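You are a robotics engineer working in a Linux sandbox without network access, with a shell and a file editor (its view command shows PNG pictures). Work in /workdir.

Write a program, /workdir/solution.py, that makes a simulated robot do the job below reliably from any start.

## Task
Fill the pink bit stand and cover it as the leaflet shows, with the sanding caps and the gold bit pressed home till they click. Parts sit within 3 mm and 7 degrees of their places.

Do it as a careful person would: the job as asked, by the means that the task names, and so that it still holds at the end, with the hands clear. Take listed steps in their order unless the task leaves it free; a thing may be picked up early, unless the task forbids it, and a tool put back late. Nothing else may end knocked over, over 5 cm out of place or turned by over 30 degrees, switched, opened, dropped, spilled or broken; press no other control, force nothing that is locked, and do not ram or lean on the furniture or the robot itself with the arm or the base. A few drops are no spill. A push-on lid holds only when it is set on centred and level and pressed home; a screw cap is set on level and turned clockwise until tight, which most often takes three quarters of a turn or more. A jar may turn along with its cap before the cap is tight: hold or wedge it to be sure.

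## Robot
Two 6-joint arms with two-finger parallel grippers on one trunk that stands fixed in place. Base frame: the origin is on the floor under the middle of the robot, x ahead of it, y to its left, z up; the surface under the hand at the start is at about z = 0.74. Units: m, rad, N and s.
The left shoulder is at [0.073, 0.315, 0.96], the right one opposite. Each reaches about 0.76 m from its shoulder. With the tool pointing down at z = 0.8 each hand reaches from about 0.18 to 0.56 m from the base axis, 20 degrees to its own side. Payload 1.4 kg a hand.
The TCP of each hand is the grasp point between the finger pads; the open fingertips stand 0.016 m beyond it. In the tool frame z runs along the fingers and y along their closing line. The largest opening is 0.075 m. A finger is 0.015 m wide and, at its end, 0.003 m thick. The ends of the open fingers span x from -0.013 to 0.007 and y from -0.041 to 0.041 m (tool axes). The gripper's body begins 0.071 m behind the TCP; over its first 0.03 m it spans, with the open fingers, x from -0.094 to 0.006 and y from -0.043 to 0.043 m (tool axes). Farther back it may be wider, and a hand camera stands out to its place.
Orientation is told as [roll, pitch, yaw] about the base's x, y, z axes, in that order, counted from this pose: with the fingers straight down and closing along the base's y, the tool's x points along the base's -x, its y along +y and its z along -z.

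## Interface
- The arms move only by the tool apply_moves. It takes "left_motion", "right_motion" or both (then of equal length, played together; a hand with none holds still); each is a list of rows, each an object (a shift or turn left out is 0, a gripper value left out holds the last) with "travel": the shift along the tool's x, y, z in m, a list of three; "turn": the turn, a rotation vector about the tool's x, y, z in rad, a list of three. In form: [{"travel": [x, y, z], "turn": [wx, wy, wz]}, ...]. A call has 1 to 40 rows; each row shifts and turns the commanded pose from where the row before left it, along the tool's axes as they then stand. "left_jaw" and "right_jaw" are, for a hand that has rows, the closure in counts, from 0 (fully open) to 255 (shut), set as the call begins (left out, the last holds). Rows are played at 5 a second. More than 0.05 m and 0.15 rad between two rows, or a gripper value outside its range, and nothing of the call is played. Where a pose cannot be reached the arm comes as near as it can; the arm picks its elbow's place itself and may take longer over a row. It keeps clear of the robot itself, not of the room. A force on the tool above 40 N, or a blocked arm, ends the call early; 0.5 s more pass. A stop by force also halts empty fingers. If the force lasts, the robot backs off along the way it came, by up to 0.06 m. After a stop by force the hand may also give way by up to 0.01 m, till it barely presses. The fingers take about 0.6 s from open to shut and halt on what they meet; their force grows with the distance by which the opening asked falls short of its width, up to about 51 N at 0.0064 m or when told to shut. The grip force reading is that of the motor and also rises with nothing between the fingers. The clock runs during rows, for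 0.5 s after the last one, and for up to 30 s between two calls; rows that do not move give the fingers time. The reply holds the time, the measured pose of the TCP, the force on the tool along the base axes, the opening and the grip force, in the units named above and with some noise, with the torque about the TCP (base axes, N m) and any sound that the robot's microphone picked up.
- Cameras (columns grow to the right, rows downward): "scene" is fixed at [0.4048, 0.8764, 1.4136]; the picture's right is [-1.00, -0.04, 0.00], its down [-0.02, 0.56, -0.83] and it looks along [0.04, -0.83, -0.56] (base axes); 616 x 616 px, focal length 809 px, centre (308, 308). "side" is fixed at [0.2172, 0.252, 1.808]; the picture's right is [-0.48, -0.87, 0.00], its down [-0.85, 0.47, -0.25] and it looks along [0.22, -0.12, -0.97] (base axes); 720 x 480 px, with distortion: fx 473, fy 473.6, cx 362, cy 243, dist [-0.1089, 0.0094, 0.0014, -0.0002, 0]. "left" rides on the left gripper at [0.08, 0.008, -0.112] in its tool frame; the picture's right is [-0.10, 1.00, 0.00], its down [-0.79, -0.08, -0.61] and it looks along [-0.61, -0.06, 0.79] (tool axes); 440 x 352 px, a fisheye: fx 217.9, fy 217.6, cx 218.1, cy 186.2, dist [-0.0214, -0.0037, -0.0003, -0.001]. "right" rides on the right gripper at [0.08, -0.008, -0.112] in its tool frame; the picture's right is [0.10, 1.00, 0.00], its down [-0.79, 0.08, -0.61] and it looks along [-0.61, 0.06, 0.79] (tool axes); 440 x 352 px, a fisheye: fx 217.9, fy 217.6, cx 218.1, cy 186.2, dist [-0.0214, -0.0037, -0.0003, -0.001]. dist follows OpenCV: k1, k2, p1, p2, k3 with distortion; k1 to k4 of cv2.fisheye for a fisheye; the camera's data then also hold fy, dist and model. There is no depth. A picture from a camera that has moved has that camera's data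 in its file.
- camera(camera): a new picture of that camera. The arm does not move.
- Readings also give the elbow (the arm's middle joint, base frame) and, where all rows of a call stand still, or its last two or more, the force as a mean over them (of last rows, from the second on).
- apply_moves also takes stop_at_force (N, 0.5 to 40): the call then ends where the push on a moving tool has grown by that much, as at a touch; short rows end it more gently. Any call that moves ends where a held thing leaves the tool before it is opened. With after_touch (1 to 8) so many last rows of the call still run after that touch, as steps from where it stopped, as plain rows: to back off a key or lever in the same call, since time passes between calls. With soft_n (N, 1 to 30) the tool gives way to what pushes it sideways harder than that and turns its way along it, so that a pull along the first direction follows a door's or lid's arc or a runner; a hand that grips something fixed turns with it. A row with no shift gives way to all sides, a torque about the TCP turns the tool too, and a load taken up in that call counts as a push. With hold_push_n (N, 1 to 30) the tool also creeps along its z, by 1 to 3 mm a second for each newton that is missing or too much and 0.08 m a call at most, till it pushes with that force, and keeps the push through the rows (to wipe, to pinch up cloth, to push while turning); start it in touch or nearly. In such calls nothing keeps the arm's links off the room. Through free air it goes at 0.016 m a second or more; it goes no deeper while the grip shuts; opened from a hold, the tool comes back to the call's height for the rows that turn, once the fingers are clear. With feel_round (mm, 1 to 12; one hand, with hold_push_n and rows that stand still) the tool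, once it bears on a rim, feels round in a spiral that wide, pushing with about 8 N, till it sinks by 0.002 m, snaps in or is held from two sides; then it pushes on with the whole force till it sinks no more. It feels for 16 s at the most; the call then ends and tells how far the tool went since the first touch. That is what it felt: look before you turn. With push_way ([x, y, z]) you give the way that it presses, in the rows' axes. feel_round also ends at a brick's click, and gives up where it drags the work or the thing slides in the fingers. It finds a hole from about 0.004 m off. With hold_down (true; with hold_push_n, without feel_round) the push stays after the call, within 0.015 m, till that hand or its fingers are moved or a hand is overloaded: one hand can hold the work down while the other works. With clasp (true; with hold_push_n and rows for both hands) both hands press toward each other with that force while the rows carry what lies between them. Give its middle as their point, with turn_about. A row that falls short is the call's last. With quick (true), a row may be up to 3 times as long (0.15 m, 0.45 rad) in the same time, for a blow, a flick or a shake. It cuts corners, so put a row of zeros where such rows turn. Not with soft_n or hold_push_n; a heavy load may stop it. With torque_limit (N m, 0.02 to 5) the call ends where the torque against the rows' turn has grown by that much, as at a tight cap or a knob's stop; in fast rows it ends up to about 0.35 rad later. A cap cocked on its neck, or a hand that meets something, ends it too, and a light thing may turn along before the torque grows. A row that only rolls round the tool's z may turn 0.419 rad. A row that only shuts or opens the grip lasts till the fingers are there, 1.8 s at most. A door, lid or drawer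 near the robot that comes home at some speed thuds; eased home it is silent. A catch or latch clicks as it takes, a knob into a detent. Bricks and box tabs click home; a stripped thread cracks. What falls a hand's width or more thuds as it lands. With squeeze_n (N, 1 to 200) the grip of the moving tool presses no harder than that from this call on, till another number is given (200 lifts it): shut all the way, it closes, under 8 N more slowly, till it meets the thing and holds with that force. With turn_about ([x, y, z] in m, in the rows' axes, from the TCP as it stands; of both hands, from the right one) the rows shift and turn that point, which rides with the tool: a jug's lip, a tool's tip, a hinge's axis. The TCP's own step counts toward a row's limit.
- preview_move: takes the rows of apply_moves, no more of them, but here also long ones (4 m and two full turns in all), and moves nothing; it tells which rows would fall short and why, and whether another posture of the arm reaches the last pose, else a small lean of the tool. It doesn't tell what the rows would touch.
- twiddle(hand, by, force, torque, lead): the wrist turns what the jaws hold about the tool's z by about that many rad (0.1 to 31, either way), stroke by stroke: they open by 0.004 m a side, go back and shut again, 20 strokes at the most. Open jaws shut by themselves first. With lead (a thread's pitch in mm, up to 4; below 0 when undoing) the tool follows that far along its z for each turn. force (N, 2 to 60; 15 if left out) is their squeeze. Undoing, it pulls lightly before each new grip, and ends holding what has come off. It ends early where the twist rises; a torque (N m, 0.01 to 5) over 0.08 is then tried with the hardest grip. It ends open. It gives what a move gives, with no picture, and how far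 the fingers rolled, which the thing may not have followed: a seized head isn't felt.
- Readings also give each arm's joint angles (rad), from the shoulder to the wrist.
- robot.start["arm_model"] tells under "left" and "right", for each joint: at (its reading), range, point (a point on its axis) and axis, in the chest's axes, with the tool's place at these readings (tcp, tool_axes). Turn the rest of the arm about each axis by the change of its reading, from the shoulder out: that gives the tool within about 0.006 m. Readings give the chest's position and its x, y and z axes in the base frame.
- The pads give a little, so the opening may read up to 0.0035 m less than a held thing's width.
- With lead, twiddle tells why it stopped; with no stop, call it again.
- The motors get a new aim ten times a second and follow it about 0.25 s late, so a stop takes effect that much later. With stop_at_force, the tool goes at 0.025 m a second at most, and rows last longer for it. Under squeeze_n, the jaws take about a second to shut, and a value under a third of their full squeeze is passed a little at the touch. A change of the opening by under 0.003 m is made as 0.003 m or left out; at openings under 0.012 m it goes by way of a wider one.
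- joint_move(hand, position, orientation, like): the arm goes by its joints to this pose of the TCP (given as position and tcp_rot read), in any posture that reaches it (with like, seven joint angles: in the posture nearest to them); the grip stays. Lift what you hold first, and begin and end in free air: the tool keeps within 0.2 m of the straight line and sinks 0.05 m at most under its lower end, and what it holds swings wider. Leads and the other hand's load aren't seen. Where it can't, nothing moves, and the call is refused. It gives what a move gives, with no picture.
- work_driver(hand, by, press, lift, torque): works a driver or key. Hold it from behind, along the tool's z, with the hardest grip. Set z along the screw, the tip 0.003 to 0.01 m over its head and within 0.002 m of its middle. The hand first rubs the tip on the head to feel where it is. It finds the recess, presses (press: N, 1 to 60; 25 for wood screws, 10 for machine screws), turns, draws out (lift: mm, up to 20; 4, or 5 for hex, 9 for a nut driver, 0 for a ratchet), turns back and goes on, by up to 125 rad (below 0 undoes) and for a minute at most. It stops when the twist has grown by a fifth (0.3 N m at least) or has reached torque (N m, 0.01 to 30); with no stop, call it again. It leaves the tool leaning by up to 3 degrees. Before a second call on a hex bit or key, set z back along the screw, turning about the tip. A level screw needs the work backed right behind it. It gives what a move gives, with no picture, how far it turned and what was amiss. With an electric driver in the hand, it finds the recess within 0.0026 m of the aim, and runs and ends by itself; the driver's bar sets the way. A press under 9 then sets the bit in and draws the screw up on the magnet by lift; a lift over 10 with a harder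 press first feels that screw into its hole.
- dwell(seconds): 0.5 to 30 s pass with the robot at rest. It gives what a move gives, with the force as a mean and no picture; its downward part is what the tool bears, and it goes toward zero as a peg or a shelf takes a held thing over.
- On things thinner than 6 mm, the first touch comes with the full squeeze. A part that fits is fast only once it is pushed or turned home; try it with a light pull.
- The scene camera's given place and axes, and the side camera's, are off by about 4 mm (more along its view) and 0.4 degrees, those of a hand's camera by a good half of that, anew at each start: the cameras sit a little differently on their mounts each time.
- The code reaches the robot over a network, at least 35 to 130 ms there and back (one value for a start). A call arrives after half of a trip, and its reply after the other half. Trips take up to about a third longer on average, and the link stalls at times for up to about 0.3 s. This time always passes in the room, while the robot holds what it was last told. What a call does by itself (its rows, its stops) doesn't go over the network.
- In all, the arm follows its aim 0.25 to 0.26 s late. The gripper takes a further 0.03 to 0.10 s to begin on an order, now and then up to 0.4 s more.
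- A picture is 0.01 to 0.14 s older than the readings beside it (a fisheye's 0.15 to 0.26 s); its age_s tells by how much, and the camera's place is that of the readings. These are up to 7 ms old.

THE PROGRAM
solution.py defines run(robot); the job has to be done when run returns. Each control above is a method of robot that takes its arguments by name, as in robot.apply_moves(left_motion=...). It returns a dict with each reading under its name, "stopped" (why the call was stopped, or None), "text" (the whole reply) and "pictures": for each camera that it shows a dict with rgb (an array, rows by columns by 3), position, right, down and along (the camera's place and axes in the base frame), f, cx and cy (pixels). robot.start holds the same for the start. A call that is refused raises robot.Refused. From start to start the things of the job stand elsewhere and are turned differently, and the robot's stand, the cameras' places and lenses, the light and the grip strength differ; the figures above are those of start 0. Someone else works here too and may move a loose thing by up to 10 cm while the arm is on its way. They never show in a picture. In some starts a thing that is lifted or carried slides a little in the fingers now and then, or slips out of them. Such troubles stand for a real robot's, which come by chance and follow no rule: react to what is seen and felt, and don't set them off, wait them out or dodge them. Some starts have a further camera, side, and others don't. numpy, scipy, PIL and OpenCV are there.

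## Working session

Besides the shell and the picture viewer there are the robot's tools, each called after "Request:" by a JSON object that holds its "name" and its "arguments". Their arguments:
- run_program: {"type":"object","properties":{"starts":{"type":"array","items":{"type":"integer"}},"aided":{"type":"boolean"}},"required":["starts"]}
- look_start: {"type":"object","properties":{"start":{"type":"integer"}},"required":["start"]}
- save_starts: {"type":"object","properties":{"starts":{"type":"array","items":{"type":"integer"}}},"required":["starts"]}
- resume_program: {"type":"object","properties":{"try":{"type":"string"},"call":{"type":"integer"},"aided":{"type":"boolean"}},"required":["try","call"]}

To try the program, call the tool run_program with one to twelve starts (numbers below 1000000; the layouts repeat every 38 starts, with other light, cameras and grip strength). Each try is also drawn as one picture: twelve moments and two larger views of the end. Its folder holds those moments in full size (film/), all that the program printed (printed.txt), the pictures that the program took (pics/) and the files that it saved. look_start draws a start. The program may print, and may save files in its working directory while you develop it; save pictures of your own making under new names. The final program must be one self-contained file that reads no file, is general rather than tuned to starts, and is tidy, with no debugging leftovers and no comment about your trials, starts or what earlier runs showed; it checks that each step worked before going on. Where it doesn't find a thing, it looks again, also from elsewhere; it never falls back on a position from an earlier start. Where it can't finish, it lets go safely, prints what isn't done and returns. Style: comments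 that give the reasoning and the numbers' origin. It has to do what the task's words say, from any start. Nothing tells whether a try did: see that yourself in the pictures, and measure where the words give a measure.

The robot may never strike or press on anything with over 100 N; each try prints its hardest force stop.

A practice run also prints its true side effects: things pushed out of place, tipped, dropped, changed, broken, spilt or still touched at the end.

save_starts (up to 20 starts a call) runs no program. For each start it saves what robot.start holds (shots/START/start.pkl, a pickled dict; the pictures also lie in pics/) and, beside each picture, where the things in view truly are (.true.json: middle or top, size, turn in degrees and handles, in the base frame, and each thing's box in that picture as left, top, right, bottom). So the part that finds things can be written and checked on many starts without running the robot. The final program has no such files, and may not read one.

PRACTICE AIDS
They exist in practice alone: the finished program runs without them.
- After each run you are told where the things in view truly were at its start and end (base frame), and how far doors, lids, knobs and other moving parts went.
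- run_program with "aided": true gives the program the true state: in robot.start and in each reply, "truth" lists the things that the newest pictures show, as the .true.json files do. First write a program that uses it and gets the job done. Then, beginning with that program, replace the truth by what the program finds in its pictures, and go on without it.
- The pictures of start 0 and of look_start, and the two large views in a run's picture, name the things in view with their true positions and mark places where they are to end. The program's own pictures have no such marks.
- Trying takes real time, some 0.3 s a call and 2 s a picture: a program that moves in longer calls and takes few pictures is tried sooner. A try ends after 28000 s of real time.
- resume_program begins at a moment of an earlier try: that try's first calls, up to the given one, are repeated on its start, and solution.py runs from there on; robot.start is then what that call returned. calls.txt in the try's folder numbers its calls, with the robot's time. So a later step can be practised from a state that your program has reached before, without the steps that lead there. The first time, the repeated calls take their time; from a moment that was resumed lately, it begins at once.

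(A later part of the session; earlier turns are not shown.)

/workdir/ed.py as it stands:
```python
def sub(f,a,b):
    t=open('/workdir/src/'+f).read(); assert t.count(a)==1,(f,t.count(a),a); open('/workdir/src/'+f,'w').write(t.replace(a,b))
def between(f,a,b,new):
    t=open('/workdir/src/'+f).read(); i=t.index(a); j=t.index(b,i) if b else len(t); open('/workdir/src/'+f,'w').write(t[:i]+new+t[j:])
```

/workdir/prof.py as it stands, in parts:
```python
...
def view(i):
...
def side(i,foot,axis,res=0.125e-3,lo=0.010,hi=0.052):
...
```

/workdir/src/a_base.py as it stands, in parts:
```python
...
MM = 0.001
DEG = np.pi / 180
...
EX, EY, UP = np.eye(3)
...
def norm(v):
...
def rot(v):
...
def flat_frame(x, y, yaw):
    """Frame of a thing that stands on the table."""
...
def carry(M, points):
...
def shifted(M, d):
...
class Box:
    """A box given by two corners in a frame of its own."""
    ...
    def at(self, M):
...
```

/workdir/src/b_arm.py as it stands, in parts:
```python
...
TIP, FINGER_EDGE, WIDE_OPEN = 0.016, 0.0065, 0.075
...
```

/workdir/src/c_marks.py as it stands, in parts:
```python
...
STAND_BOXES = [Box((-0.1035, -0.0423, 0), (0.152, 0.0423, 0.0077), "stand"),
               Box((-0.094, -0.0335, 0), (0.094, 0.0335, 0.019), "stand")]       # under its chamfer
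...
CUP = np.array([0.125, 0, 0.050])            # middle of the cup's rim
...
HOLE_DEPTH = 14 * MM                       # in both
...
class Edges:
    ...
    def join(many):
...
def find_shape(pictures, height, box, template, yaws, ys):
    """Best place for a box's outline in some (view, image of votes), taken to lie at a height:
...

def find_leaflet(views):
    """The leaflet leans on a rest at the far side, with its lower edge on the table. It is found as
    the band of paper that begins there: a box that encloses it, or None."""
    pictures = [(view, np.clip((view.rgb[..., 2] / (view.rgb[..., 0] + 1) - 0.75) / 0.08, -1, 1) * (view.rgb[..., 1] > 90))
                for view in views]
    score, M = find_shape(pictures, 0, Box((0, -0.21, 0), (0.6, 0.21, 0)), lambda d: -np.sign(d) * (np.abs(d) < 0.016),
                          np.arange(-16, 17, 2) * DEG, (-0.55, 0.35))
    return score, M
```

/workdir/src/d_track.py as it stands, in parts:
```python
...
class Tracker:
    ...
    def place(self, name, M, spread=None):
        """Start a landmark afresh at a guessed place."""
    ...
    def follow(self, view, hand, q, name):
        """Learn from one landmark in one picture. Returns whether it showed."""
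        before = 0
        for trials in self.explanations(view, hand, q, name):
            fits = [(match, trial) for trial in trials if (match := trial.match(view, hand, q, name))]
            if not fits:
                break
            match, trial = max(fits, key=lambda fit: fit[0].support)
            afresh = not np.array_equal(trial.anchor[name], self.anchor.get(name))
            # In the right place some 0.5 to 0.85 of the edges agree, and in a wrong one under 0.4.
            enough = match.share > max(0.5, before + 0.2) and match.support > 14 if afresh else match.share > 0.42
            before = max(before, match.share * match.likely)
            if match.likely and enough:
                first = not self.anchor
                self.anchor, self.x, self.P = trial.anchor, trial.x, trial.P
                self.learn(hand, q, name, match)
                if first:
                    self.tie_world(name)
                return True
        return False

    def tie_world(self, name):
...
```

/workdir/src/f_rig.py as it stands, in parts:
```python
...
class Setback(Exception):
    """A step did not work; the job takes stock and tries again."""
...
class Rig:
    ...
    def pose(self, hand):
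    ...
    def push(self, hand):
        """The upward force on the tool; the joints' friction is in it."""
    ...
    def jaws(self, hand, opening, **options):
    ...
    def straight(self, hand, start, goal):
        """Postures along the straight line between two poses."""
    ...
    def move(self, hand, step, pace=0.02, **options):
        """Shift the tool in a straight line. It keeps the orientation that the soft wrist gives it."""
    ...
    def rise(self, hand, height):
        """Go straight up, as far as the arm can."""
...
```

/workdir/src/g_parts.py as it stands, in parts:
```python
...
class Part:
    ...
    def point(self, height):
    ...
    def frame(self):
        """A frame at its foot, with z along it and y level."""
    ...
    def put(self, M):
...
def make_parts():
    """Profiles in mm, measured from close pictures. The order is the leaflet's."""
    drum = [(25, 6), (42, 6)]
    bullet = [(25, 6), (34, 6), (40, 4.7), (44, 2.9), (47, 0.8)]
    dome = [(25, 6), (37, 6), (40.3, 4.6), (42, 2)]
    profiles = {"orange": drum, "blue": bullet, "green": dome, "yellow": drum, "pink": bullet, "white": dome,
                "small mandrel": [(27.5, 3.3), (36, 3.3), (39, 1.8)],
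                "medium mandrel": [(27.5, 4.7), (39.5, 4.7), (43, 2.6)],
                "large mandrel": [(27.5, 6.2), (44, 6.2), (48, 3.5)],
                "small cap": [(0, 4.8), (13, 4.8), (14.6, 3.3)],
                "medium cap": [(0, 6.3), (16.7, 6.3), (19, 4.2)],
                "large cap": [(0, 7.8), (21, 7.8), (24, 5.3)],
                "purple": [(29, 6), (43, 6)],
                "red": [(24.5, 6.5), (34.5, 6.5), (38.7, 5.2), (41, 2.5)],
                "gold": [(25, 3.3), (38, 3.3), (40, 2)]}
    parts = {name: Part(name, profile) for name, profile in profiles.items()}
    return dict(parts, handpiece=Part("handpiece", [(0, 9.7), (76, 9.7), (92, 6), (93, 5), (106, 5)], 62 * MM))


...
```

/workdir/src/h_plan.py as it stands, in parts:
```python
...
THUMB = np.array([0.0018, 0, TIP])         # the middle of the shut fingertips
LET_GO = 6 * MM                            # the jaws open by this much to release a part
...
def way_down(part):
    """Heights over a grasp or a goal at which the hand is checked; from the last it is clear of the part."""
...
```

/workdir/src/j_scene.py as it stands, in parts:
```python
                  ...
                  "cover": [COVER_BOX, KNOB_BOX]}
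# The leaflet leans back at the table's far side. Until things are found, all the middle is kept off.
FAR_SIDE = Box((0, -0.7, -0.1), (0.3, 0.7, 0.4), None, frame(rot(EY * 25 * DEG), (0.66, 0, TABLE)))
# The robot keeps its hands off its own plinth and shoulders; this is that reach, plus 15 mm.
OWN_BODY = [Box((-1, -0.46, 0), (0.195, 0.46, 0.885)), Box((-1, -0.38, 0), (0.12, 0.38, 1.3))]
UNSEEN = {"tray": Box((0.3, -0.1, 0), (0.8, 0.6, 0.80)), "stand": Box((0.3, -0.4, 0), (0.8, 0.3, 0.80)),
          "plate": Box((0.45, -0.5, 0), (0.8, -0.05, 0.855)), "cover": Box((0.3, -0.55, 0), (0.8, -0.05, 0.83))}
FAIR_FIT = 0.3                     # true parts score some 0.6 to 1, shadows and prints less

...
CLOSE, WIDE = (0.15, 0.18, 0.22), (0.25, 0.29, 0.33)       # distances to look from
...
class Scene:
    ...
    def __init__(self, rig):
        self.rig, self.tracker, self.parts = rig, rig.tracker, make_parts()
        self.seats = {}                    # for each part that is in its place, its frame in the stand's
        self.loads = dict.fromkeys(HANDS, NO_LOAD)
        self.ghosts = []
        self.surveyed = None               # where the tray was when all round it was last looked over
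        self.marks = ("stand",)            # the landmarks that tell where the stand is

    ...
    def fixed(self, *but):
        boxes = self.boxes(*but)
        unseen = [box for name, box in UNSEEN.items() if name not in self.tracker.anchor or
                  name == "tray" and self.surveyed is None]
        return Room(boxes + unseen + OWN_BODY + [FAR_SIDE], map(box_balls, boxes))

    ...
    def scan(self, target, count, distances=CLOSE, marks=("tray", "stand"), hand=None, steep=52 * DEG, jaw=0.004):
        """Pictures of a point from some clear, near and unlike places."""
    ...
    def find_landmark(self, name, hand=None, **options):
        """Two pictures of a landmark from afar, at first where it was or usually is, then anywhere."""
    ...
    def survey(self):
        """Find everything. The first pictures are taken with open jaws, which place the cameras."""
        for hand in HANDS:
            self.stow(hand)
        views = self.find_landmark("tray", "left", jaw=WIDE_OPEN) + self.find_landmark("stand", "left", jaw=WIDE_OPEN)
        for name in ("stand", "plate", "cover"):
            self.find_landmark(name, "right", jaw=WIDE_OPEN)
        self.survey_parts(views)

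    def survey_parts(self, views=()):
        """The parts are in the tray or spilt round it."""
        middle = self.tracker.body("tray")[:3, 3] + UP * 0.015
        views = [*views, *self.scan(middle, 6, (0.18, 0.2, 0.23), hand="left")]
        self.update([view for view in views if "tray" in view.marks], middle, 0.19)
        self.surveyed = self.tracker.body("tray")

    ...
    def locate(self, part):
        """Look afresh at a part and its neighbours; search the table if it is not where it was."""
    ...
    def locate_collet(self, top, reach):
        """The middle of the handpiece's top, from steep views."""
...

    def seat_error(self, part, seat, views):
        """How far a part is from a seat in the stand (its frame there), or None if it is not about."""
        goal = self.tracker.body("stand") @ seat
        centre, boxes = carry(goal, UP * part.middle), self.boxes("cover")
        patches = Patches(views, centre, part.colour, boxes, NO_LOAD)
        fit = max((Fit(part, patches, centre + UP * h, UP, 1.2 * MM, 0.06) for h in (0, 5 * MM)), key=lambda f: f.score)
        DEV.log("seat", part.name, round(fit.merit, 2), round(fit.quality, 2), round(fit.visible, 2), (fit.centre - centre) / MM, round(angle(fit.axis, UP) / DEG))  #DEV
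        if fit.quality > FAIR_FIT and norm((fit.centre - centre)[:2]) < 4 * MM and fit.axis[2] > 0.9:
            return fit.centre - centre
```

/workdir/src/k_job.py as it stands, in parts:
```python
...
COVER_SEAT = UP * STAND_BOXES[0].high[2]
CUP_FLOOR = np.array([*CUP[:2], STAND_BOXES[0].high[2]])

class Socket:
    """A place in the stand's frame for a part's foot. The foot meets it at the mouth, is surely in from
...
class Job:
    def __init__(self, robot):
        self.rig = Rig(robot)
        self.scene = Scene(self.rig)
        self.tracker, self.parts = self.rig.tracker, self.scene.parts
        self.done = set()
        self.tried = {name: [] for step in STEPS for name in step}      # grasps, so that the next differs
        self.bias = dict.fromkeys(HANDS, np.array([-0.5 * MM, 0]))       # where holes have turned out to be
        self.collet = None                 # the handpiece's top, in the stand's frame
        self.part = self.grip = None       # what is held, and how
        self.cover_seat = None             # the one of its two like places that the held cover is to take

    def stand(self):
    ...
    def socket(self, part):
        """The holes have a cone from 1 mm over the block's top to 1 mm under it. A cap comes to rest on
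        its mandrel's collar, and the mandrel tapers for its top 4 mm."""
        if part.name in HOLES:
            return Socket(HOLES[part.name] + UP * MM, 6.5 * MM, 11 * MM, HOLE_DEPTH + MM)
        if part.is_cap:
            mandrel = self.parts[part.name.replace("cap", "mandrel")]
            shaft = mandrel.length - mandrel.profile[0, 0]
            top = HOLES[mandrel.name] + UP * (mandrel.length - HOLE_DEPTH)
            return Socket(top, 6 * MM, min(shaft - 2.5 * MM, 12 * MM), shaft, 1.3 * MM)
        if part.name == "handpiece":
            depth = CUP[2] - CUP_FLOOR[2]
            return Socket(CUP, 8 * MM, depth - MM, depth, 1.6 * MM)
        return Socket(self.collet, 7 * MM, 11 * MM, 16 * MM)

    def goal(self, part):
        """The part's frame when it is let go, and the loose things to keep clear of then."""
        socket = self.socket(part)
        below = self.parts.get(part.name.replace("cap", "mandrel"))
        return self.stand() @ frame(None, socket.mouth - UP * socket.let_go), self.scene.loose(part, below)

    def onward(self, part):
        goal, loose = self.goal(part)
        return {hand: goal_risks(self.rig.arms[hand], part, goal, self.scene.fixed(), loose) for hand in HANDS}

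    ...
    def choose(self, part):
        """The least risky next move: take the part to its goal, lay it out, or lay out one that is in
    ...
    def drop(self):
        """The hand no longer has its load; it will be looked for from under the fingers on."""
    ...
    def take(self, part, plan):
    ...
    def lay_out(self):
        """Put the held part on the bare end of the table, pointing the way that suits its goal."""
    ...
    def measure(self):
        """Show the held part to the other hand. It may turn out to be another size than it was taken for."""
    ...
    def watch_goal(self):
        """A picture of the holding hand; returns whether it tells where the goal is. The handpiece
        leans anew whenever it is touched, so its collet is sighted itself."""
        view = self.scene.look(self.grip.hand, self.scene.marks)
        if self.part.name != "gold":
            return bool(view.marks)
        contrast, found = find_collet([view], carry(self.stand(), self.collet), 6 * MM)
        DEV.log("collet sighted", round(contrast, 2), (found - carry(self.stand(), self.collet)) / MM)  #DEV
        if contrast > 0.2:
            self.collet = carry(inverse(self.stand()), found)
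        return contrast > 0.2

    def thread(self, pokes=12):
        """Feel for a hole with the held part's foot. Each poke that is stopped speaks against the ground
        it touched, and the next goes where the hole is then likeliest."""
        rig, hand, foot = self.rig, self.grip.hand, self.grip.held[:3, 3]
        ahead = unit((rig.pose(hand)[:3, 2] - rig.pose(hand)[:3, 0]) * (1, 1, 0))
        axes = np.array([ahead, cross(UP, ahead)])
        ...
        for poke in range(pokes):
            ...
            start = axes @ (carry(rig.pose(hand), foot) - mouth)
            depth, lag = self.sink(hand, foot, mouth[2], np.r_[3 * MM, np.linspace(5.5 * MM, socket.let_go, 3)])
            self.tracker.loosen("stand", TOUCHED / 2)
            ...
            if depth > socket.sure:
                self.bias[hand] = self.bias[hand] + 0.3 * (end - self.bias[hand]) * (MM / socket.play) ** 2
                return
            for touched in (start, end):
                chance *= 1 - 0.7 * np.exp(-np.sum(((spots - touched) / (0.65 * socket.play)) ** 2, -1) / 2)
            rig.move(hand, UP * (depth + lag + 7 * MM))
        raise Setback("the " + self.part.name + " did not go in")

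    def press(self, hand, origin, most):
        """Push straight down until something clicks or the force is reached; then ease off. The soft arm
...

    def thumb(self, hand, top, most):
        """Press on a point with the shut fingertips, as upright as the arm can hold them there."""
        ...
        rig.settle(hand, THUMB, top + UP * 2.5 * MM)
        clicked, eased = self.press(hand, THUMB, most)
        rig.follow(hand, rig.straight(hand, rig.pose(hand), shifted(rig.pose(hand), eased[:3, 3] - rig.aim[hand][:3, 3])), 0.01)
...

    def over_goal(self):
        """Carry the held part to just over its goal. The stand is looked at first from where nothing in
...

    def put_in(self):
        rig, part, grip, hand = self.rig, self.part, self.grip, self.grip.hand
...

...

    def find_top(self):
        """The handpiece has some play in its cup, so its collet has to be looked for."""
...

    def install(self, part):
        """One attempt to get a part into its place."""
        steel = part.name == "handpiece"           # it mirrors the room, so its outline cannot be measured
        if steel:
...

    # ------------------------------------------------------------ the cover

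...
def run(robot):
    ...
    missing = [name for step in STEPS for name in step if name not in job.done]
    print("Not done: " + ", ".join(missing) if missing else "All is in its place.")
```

View /workdir/view/a.png

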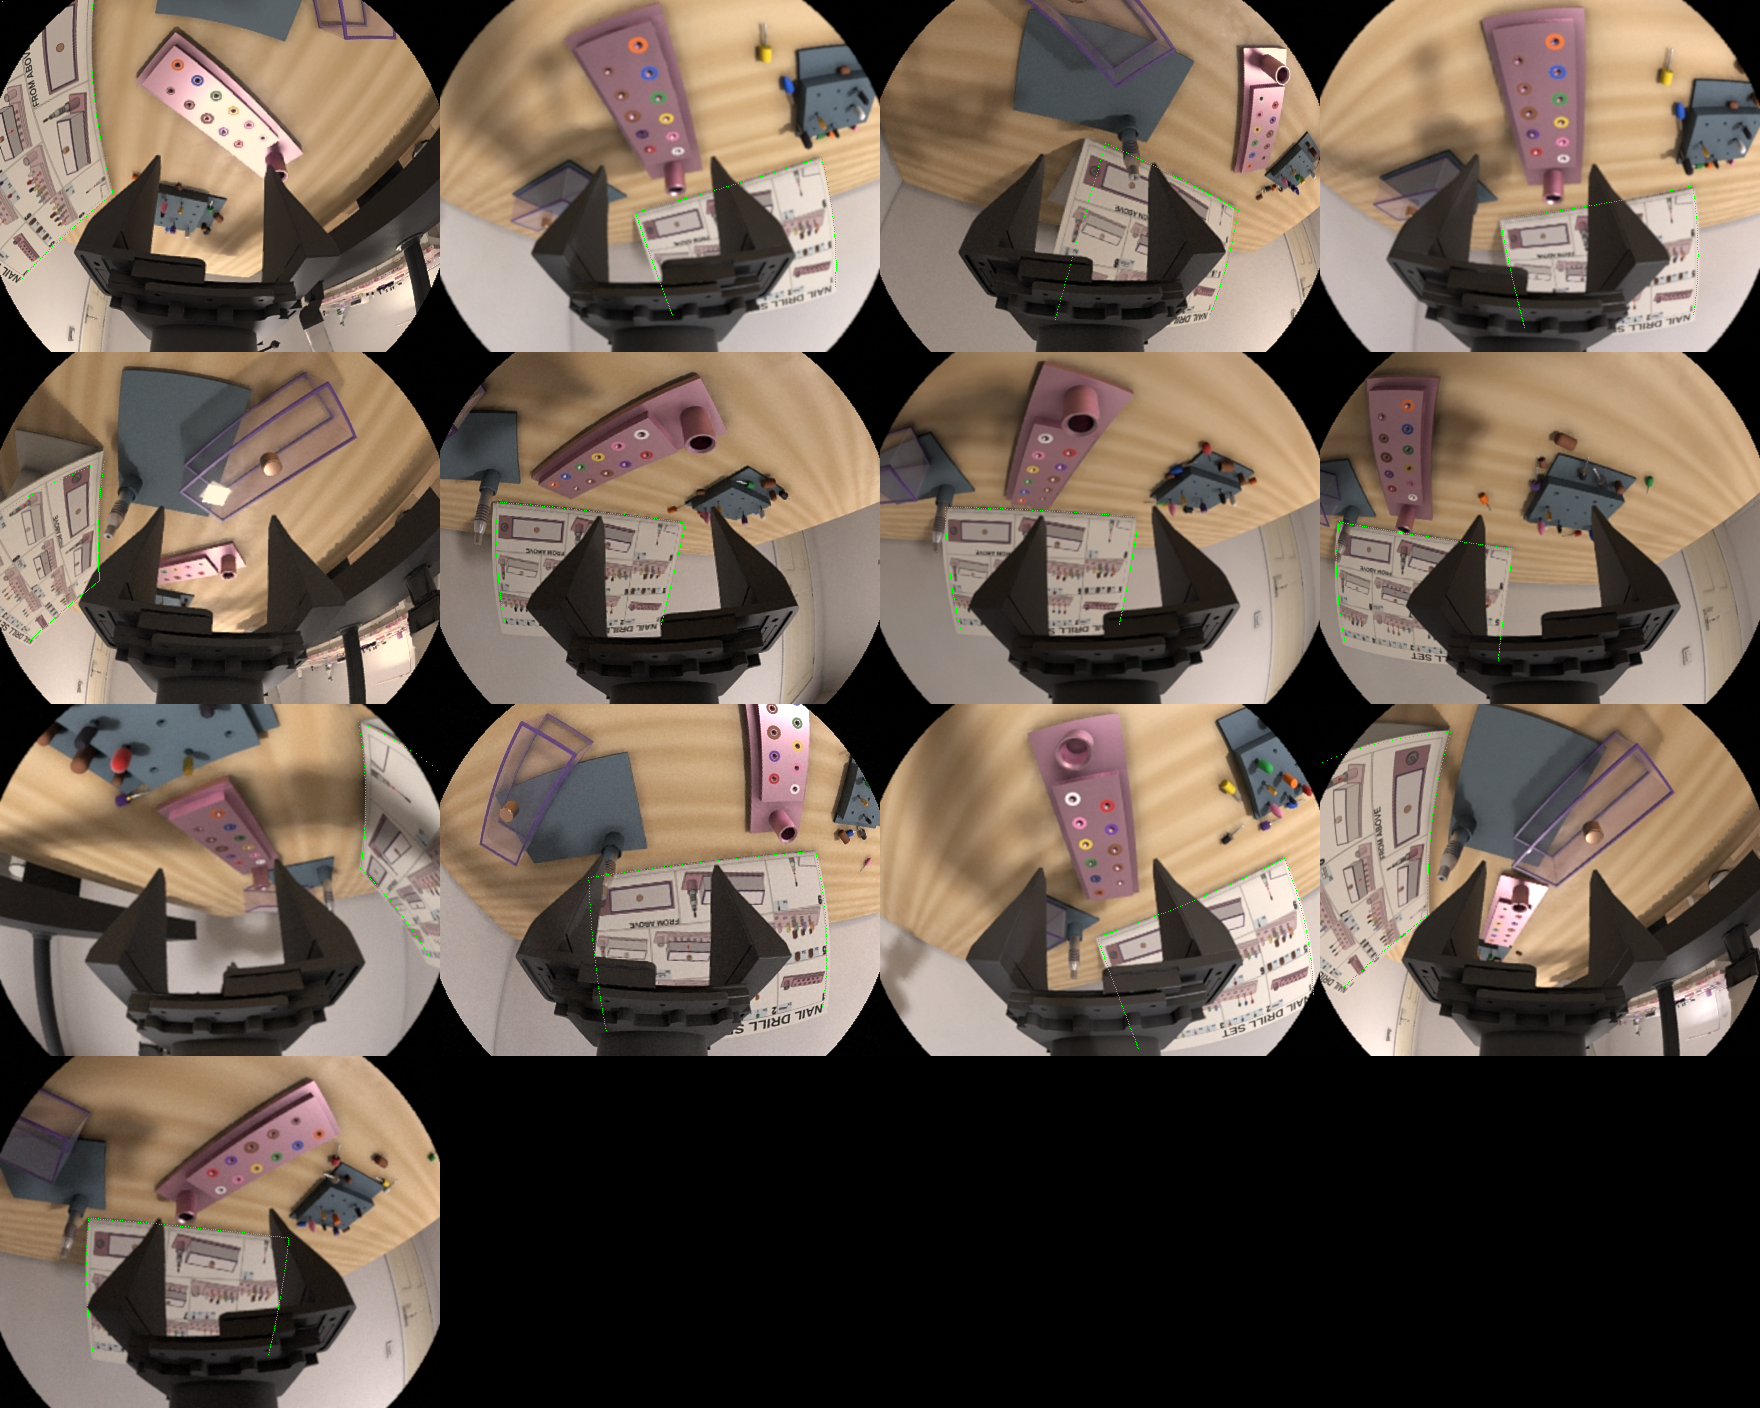

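```bash
cd /workdir; python - <<'E'
from ed import *
between('c_marks.py','def find_leaflet(',None,'''def find_leaflet(views):
    """The leaflet, an A3 sheet, leans on a rest at the far side. It is found as the band of paper that
    begins at its lower edge; returns the frame there, or None."""
    def paper(c):
        return np.clip((c[..., 2] / (c[..., 0] + 1) - 0.75) / 0.08, -1, 1) * (c[..., 1] > 90)

    score, M = find_shape([(view, paper(view.rgb)) for view in views], 0, Box((0, -0.21, 0), (0.6, 0.21, 0)),
                          lambda d: -np.sign(d) * (np.abs(d) < 0.016), np.arange(-16, 17, 2) * DEG, (-0.55, 0.35))
    return M if score > 0.25 else None
''')
between('j_scene.py',"# The leaflet leans back","# The robot keeps its hands",'''LEAFLET = Box((-0.006, -0.228, -0.1), (0.3, 0.228, 0.31), None, frame(rot(EY * 32 * DEG)))
''')
between('j_scene.py','UNSEEN = {','FAIR_FIT =','''# Until a thing is found, the hands keep out of all the room in which it may be.
UNSEEN = {"tray": Box((0.3, -0.1, 0), (0.8, 0.6, 0.80)), "stand": Box((0.3, -0.4, 0), (0.8, 0.3, 0.80)),
          "plate": Box((0.45, -0.5, 0), (0.8, -0.05, 0.855)), "cover": Box((0.3, -0.55, 0), (0.8, -0.05, 0.83))}
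FAR_SIDE = Box((0, -0.7, -0.1), (0.3, 0.7, 0.4), None, flat_frame(0.615, 0, 0) @ LEAFLET.M)
''')
sub('j_scene.py','OWN_BODY + [FAR_SIDE]','OWN_BODY + [self.leaflet]')
sub('j_scene.py','''        self.ghosts = []
''','''        self.ghosts = []
        self.leaflet = FAR_SIDE
''')
between('j_scene.py','        for name in ("stand", "plate", "cover"):\n            self.find_landmark(name, "right"','    def survey_parts','''        others = [view for name in ("stand", "plate", "cover") for view in self.find_landmark(name, "right", jaw=WIDE_OPEN)]
        edge = find_leaflet(views + others)
        self.leaflet = FAR_SIDE if edge is None else LEAFLET.at(edge)
        self.survey_parts(views)

''')
sub('j_scene.py','if contrast > 0.2:\n                return found','if contrast > 0.38:\n                return found')
sub('j_scene.py','''    def seat_error(self, part, seat, views):
        """How far a part is from a seat in the stand (its frame there), or None if it is not about."""''','''    def seat_error(self, part, seat, views, within):
        """How far a part is from a seat in the stand (its frame there), or None if it is not about."""''')
sub('j_scene.py','centre + UP * h, UP, 1.2 * MM, 0.06)','centre + UP * h, UP, 0.3 * within, 0.06)')
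sub('j_scene.py','[:2]) < 4 * MM and fit.axis[2] > 0.9','[:2]) < within and fit.axis[2] > 0.9')
sub('g_parts.py','(106, 5)], 62 * MM)','(106, 5)], 68 * MM)')
# --- job
sub('k_job.py','CUP_FLOOR = np.array([*CUP[:2], STAND_BOXES[0].high[2]])','CUP_FLOOR = np.array([*CUP[:2], 0.010])')
sub('k_job.py','Socket(CUP, 8 * MM, depth - MM, depth, 1.6 * MM)','Socket(CUP, 30 * MM, depth - MM, depth, 1.6 * MM)')
sub('k_job.py','Socket(self.collet, 7 * MM, 11 * MM, 16 * MM)','Socket(self.collet, 6.5 * MM, 11 * MM, HOLE_DEPTH)')
sub('k_job.py','np.r_[3 * MM, np.linspace(5.5 * MM, socket.let_go, 3)]','np.linspace(3 * MM, socket.let_go, int(socket.let_go / (2.8 * MM)) + 1)')
sub('k_job.py','''        it touched, and the next goes where the hole is then likeliest."""''','''        it touched, and the next goes where the hole is then likeliest. Returns whether it went in."""''')
sub('k_job.py','''(MM / socket.play) ** 2
                return
''','''(MM / socket.play) ** 2
                return True
''')
sub('k_job.py','''        raise Setback("the " + self.part.name + " did not go in")
''','''        return False
''')
between('k_job.py','    def press(','    def thumb(','''    def press(self, hand, origin, most, clicks):
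        """Push straight down until more than so many clicks have been heard or the force is reached. The
        soft arm would slide outward under the load, so each step also takes back the drift. Returns
        whether the tool met anything: it may seem to sink by 0.6 mm for each newton, but not by more."""
        rig = self.rig
        spot = carry(rig.pose(hand), origin)
        for _ in range(30):
            moved = carry(rig.pose(hand), origin) - spot
            if rig.clicks > clicks or rig.push(hand) > most or norm(moved[:2]) > 6 * MM:
                break
            if -moved[2] > 12 * MM + 0.6 * MM * max(rig.push(hand), 0):
                return False
            rig.move(hand, -0.9 * moved * (1, 1, 0) - UP * 2.2 * MM)
            DEV.log("  press", (carry(rig.pose(hand), origin) - spot) / MM, rig.push(hand), rig.clicks - clicks)  #DEV
        return True

    def ease(self, hand, aim):
        """Take the command back to where it was before a push, so that the tool leaves along its way in."""
        rig = self.rig
        rig.follow(hand, rig.straight(hand, rig.pose(hand), shifted(rig.pose(hand), aim[:3, 3] - rig.aim[hand][:3, 3])), 0.01)

''')
sub('k_job.py','def thumb(self, hand, top, most):','def thumb(self, hand, top, most, clicks):')
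between('k_job.py','        clicked, eased = self.press(hand, THUMB, most)','    def over_goal','''        unloaded = rig.aim[hand]
        self.press(hand, THUMB, most, clicks)
        self.ease(hand, unloaded)
        rig.rise(hand, 0.03)

''')
between('k_job.py','    def put_in(self):','    def find_top','''    def put_in(self, clicks):
        """Take the held part to its place and let it go there. If it does not go in, it may have moved
        in the fingers, so it is measured again. The handpiece mirrors the room and cannot be measured."""
        rig, hand = self.rig, self.grip.hand
        for _ in range(2):
            if self.part.name != "handpiece":
                self.measure()
            part, grip = self.part, self.grip
            self.over_goal()
            if self.thread() and (part.name != "gold" or self.press(hand, grip.held[:3, 3], 30, clicks)):
                rig.jaws(hand, grip.width + LET_GO)
                part.put(self.stand() @ self.socket(part).seat)
                self.drop()
                rig.rise(hand, way_down(part)[-1])
                return part
            DEV.log("again")  #DEV
            rig.rise(hand, way_down(part)[-1] + 0.015)
        raise Setback("the " + self.part.name + " did not go in")

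    def confirm(self, part, hand, clicks):
        """See that a part sits in its place, and press it home if it has to click or is stuck high."""
        scene, seat = self.scene, self.socket(part).seat
        if part.name == "handpiece":
            scene.seats[part.name] = seat
            return self.find_top()
        within = 4 * MM
        if part.name == "gold":                    # it leans to and fro with the handpiece
            seat, within = frame(None, (*CUP[:2], seat[2, 3])), 11 * MM
        must_click = part.is_cap or part.name == "gold"
        for most in (22, 34, 34, 0):
            errors = (scene.seat_error(part, seat, scene.scan(part.centre, count, CLOSE, scene.marks, hand, 45 * DEG), within)
                      for count in (2, 4))
            error = next((error for error in errors if error is not None), None)
            if error is None:
                raise Setback("the " + part.name + " is not in its place")
            home = self.rig.clicks > clicks if must_click else error[2] < 2.5 * MM
            if home or not most:
                break
            top = carry(self.stand() @ seat, UP * part.length) + error * (1 if part.name == "gold" else (0.5, 0.5, 1))
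            self.thumb(hand, top, most if must_click else 8, clicks)
        scene.seats[part.name] = seat
        if not home:
            self.doubts.append("the " + part.name + " is in its place, but not surely home")

''')
between('k_job.py','        steel = part.name == "handpiece" ','    # ------------------------------------------------------------ the cover','''        if part.name == "handpiece":
            part.centre = self.scene.locate_collet(part.point(part.length), 6 * MM) - UP * (part.length - part.middle)
        else:
            self.scene.locate(part)
        part, plan, for_goal = self.choose(part)
        self.take(part, plan)
        if not for_goal:
            return self.lay_out()
        clicks = self.rig.clicks
        part = self.put_in(clicks)
        self.confirm(part, plan.hand, clicks)
        self.done.add(part.name)

''')
sub('k_job.py','''        self.done = set()
''','''        self.done, self.doubts = set(), []
''')
sub('k_job.py','''    print("Not done: " + ", ".join(missing) if missing else "All is in its place.")''','''    print("Not done: " + ", ".join(missing + job.doubts) if missing or job.doubts else "All is in its place.")''')
E
cat > solution.py <<'E'
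def run(robot):
    print(robot.start['text'][:900])
E
```

```text
(no output)
```

Request:
{"name": "resume_program", "arguments": {"try": "032_start15", "call": 434, "aided": true}}

```text
start 15: the program ran to its end; ended at 731 s after 0 calls; force stops 1, the hardest at 40 N; side effects: none; picture: runs/033_start15/film.png
truly, at the start (base frame, m): bit stand middle [0.448, -0.108, 0.765], turned 6.0 degrees; orange polisher middle [0.422, 0.02, 0.752], turned -145.0 degrees; blue polisher middle [0.571, 0.084, 0.746], turned -156.0 degrees; green polisher middle [0.458, 0.042, 0.767], turned -90.0 degrees; yellow polisher middle [0.401, 0.081, 0.752], turned 102.0 degrees; pink polisher middle [0.659, 0.192, 0.746], turned -108.0 degrees; white polisher middle [0.458, 0.138, 0.767], turned -90.0 degrees; small mandrel middle [0.522, 0.074, 0.765], turned -90.0 degrees; medium mandrel middle [0.458, 0.106, 0.767], turned -90.0 degrees; large mandrel middle [0.566, 0.11, 0.748], turned 131.0 degrees; purple brush bit middle [0.395, 0.159, 0.746], turned 121.0 degrees; red felt bit middle [0.458, 0.074, 0.766], turned -90.0 degrees; drill handpiece middle [0.575, -0.335, 0.799], turned -90.0 degrees; clear dust cover middle [0.461, -0.423, 0.783], turned -51.0 degrees; small sanding cap middle [0.422, 0.05, 0.753], turned -90.0 degrees; medium sanding cap middle [0.422, 0.13, 0.755], turned -90.0 degrees
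truly, at the end (base frame, m): bit stand middle [0.448, -0.108, 0.765], turned 6.0 degrees; orange polisher middle [0.348, -0.102, 0.767], turned -171.0 degrees; blue polisher middle [0.378, -0.099, 0.769], turned -99.0 degrees; green polisher middle [0.407, -0.096, 0.767], turned -55.0 degrees; yellow polisher middle [0.437, -0.093, 0.767], turned 31.0 degrees; pink polisher middle [0.685, 0.182, 0.746], turned 105.0 degrees; white polisher middle [0.497, -0.086, 0.767], turned -122.0 degrees; small mandrel middle [0.522, 0.074, 0.765], turned -90.0 degrees; medium mandrel middle [0.458, 0.106, 0.767], turned -90.0 degrees; large mandrel middle [0.564, 0.111, 0.748], turned 126.0 degrees; purple brush bit middle [0.395, 0.159, 0.746], turned 121.0 degrees; red felt bit middle [0.458, 0.074, 0.766], turned -90.0 degrees; drill handpiece middle [0.575, -0.335, 0.799], turned -90.0 degrees; clear dust cover middle [0.461, -0.423, 0.783], turned -51.0 degrees; small sanding cap middle [0.422, 0.05, 0.753], turned -90.0 degrees; medium sanding cap middle [0.422, 0.13, 0.755], turned -90.0 degrees
time_s: 731.4
left_position: [0.6318, 0.1756, 0.8214]
left_tcp_rot: [0.297, -0.073, -1.623]
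left_contact_force: [-8.2, 2.5, -5.1]
left_torque: [-0.06, 0.06, 0.02]
left_opening: 0.004
left_grip_force: 0.1
left_joint angles: [0.288, 1.241, 0.0, 0.539, 1.058, 1.571, -1.325]
left_elbow: [0.3189, 0.2241, 1.046]
right_position: [0.2592, -0.4415, 0.9579]
right_tcp_rot: [-0.03, -0.323, -0.078]
right_contact_force: [-1.9, 1.2, -1.5]
right_torque: [-0.01, 0.01, 0.04]
right_opening: 0.0032
right_grip_force: 0.1
right_joint angles: [-0.623, -0.232, 0.0, 2.108, 0.972, 1.433, -0.518]
right_elbow: [0.027, -0.276, 1.2171]
left joints allow a turn about the tool's z of: [0.698, -0.175]
chest position: [0.0001, -0.0002, 0.96]
chest axes: [[1.0, 0.0, 0.0], [0.0, 1.0, 0.0], [0.0, 0.0, 1.0]]
stops so far: 1, the hardest at 40 N
stopped in row 11 (left hand): the force on the tool passed its limit at 40 N (th
```

```bash
cd /workdir && ls && wc -l src/*.py && cat build.py && cat ed.py && cat brief.sh && cat devkit.py
```

```text
__pycache__
big1.py
big2.py
big3.py
big4.py
body1.py
body2.py
body3.py
brief.sh
build.py
cache_fit1.pkl
cache_fit10.pkl
cache_fit14.pkl
cache_fit18.pkl
cache_fit2.pkl
cache_fit23.pkl
cache_fit25.pkl
cache_fit3.pkl
cache_fit31.pkl
cache_fit37.pkl
cache_fit4.pkl
cache_fit5.pkl
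cache_fit6.pkl
cache_fit8.pkl
cache_pk1.pkl
cache_pk2.pkl
cache_pk3.pkl
cache_pk4.pkl
cal1.py
cal10.py
cal2.py
cal3.py
cal4.py
cal5.py
cal6.py
cal7.py
cal8.py
cal9.py
cal_0.pkl
cal_38.pkl
cal_76.pkl
cal_all.pkl
cal_arm.pkl
cal_f.pkl
col1.py
colors0.py
common.py
cov1.py
cov2.py
crop.py
d3.sh
det1.py
det2.py
det3.py
dev.py
dev2.py
devkit.py
devrig.py
dv.py
dv2.py
dv3.py
ed.py
exp_a.py
exp_b.py
exp_c.py
exp_d.py
exp_e.py
feas.py
fing.py
fing2.py
fing3.py
fing4.py
ga1.py
ga2.py
ga3.py
ga4.py
ga5.py
ga6.py
ga7.py
geo1.py
geo2.py
gv.py
h_plan_grid.bak
hard1.py
ho1.py
hp1.py
hp2.py
hp3.py
kin.py
lf1.py
lv.py
mont.py
mos.py
mos2.py
o1.txt
o2.txt
ov1.py
own_left.pkl
own_right.pkl
pics
pin1.py
pin2.py
plan1.py
plan2.py
prev.pkl
prof.py
reach1.py
reach2.py
rep1.py
rep2.py
runs
se1.pkl
se1.py
se2.py
se3.pkl
se3.py
se4.py
shots
solution.py
src
start0
stat1.py
stat2.py
stuck1.py
sv.py
t_phys.py
tscene.py
view
views_left.pkl
   260 src/a_base.py
   159 src/b_arm.py
   312 src/c_marks.py
   185 src/d_track.py
   100 src/e_room.py
   228 src/f_rig.py
   324 src/g_parts.py
   236 src/h_plan.py
   109 src/i_gauge.py
   270 src/j_scene.py
   520 src/k_job.py
  2703 total
import sys,glob,re
mode=sys.argv[1]; text=''
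for f in sorted(glob.glob('/workdir/src/[a-z]_*.py')):
    t=open(f).read(); t=re.sub(r'^from [a-z]_\w+ import \*\n','',t,flags=re.M); text+=t
text=re.sub(r'\n{4,}','\n\n\n',text)
if mode=='final':
    text=''.join(l for l in text.splitlines(True) if '#DEV' not in l); assert 'DEV' not in text
else:
    text+='''

import sys; sys.path.insert(0,'/workdir')
import devkit,traceback,time
DEV=devkit.Dev(globals())
_run=run
def run(robot):
    t0=time.process_time()
    try: _run(DEV.wrap(robot))
    except SystemExit: pass
    except Exception: DEV.log(traceback.format_exc()); print(traceback.format_exc()[-200:])
    print('t',round(DEV.job.rig.reply['time_s']),'cpu',round(time.process_time()-t0),'calls',DEV.spy.n,'views',DEV.k)
'''+''.join(a+'\n' for a in sys.argv[2:])
open('/workdir/solution.py','w').write(text); compile(text,'s','exec'); print(len(text.splitlines()),'lines')
def sub(f,a,b):
    t=open('/workdir/src/'+f).read(); assert t.count(a)==1,(f,t.count(a),a); open('/workdir/src/'+f,'w').write(t.replace(a,b))
def between(f,a,b,new):
    t=open('/workdir/src/'+f).read(); i=t.index(a); j=t.index(b,i) if b else len(t); open('/workdir/src/'+f,'w').write(t[:i]+new+t[j:])
#!/bin/bash
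# brief.sh RUN : one line per attempt
awk '/^=====/{if(l)print l; l=$0; sub(/===== /,"",l); next} /^take/{l=l" | take "$2" "($3~/left|right/?substr($3,1,1)" r"$5" s"$7:substr($4,1,1)" r"$6" s"$8)} /^lay/{l=l" lay"} /^poke/{l=l" p"} /^again/{l=l" AGAIN"} /^seat/{l=l" seat"} /snap|click/{l=l" CLICK"} /left the tool/{if($0~/<</)l=l" SLIP"} /^!!!!!/{s=$0; sub(/!!!!! SETBACK (the )?/,"",s); l=l" !"substr(s,1,44)} END{print l}' /workdir/runs/$1/log.txt
"""dev only: logging object DEV, given the solution's globals"""
import os,pickle,time,copy,traceback,numpy as np,cv2
np.set_printoptions(precision=1,suppress=True,linewidth=200)
def key(n): return n.replace(' polisher','').replace(' brush bit','').replace(' felt bit','').replace('sanding ','').replace('drill ','').replace('clear dust ','').replace('bit ','')
class Spy:
    def __init__(s,robot,D): s.r=robot; s.D=D; s.Refused=robot.Refused; s.start=robot.start; s.n=0; s.note(robot.start)
    def note(s,r):
        for t in r.get('truth',[]): s.D.T[key(t['name'])]=t; s.D.Tn[key(t['name'])]=s.n
        odd=[l for l in r.get('text','').splitlines() if l.startswith(('heard','stopped'))]
        if 'out of reach' in r.get('text',''): s.D.log('   <<<',[l[:400] for l in r['text'].splitlines() if 'reach' in l])
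        if odd or r.get('stopped'): s.D.log('   <<',s.n,odd,r.get('stopped'))
        return r
    def camera(s,camera): s.n+=1; return s.note(s.r.camera(camera=camera))
    def apply_moves(s,**k): s.n+=1; return s.note(s.r.apply_moves(**k))
    def dwell(s,**k): s.n+=1; return s.note(s.r.dwell(**k))
class Dev:
    def __init__(s,G):
        s.G=G; s.f=open('log.txt','a'); s.T={}; s.Tn={}; s.k=0; s.X=None; s.job=None; os.makedirs('views',exist_ok=True)
        s.start=int(os.getcwd().split('start')[-1]) if 'start' in os.getcwd() else -1
    def wrap(s,robot): s.spy=Spy(robot,s); s.T0=dict(s.T); return s.spy
    def log(s,*a):
        a=[round(float(x),2) if isinstance(x,(float,np.floating)) else x for x in a]
        print(*a,file=s.f,flush=True)
    def save(s,v,tag,**extra):
        rig=s.job.rig; d=dict(v.__dict__); d.pop('rgb'); d['shared']={}; d['raw']=cv2.imencode('.png',v.raw)[1]; d['free']=cv2.imencode('.png',v.free)[1]
        d.update(gain=rig.gain[v.camera].copy(),poses={h:rig.pose(h) for h in rig.q},openings={h:rig.opening(h) for h in rig.q},bodies={n:rig.tracker.body(n) for n in rig.tracker.anchor},
                 tag=tag,truth=dict(s.T),X=s.world(),call=s.spy.n,parts={n:(p.centre,p.axis) for n,p in s.job.parts.items()},**extra)
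        s.k+=1; pickle.dump(d,open(f'views/{s.k:03d}.pkl','wb')); s.log(f'  [v{s.k} {tag} {v.camera[0]} {"".join(m[0] for m in v.marks)} call {s.spy.n}]')
    def view(s,v,scene): s.save(v,'look')
    def snap(s,hand,tag,scene): s.save(s.job.rig.picture(hand),tag)
    def world(s):
        G=s.G; T=s.job.tracker
        if 'stand' in s.T and 'stand' in T.anchor and (s.X is None or s.k<16):
            st=s.T['stand']; S=T.body('stand')
            c=[G['flat_frame'](*st['centre'][:2],st['yaw']*G['DEG']+k*np.pi)@G['frame'](None,(-0.0243,0,0)) for k in (0,1)]
            St=min(c,key=lambda M:G['gap'](M,S)[1]); s.X=G['flat_frame'](S[0,3],S[1,3],np.arctan2(S[1,0],S[0,0]))@G['inverse'](St)
        return s.X
    def true(s,name):
        if name not in s.T or s.world() is None: return None
        t=s.T[name]; y=np.radians(t['yaw']+90); tl=np.radians(t['tilt'])
        return s.G['carry'](s.X,t['centre']),s.X[:3,:3]@np.array([np.cos(y)*np.sin(tl),np.sin(y)*np.sin(tl),np.cos(tl)]),t
    def fit(s,part,fit,scene):
        t=s.true(part.name); e=''
        if t: e=f'err {(part.point(part.length/2)-t[0])*1000} tilt {t[2]["tilt"]}'
        s.log('  fit',part.name,f'm{fit.merit:.2f}',(part.centre*1000).round().astype(int).tolist(),part.axis.round(2).tolist(),e)
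    def plan(s,tag,part,p):
        if p.pose is None: return s.log(tag,part.name,'none')
        s.log(tag,part.name,p.hand,f'risk {p.risk:.2f} slant {s.G["slant_of"](p.held)*57.3:.0f} w {p.width*1000:.1f} open {p.opening*1000:.0f} z',p.pose[:3,2].round(2).tolist(),'foot',p.held[:3,3]*1000,'h',s.G['height_of_hand'](p.pose[None],p.opening)*1000)
    def gauge(s,view,fits,grip,width):
        if view is None: return s.log('  gauge: no fingers')
        s.save(view,'gauge',expected=grip.held,width=width,fits=[(a,M,p.name) for a,M,p in fits])
        for a,M,p in fits: s.log('  gauge',p.name,round(a,2),'foot shift',(M[:3,3]-grip.held[:3,3])*1000,'swing',round((s.G['slant_of'](M)-s.G['slant_of'](grip.held))*57.3))
    def truth(s,part,job,foot): return ''
    def cover(s,tag,job):
        t=s.true('cover'); C=job.tracker.body('cover'); e=''
        if t: e=f'err {(s.G["carry"](C,(0,0,0.0375))-t[0])*1000} yaw {(np.degrees(np.arctan2(C[1,0],C[0,0])-np.arctan2(s.X[1,0],s.X[0,0]))-t[2]["yaw"]+90)%180-90:.1f} tilt {np.degrees(s.G["angle"](C[:3,2],(0,0,1))):.1f}/{t[2]["tilt"]}'
        s.log('  cover',tag,(C[:3,3]*1000).round(1).tolist(),e)
```

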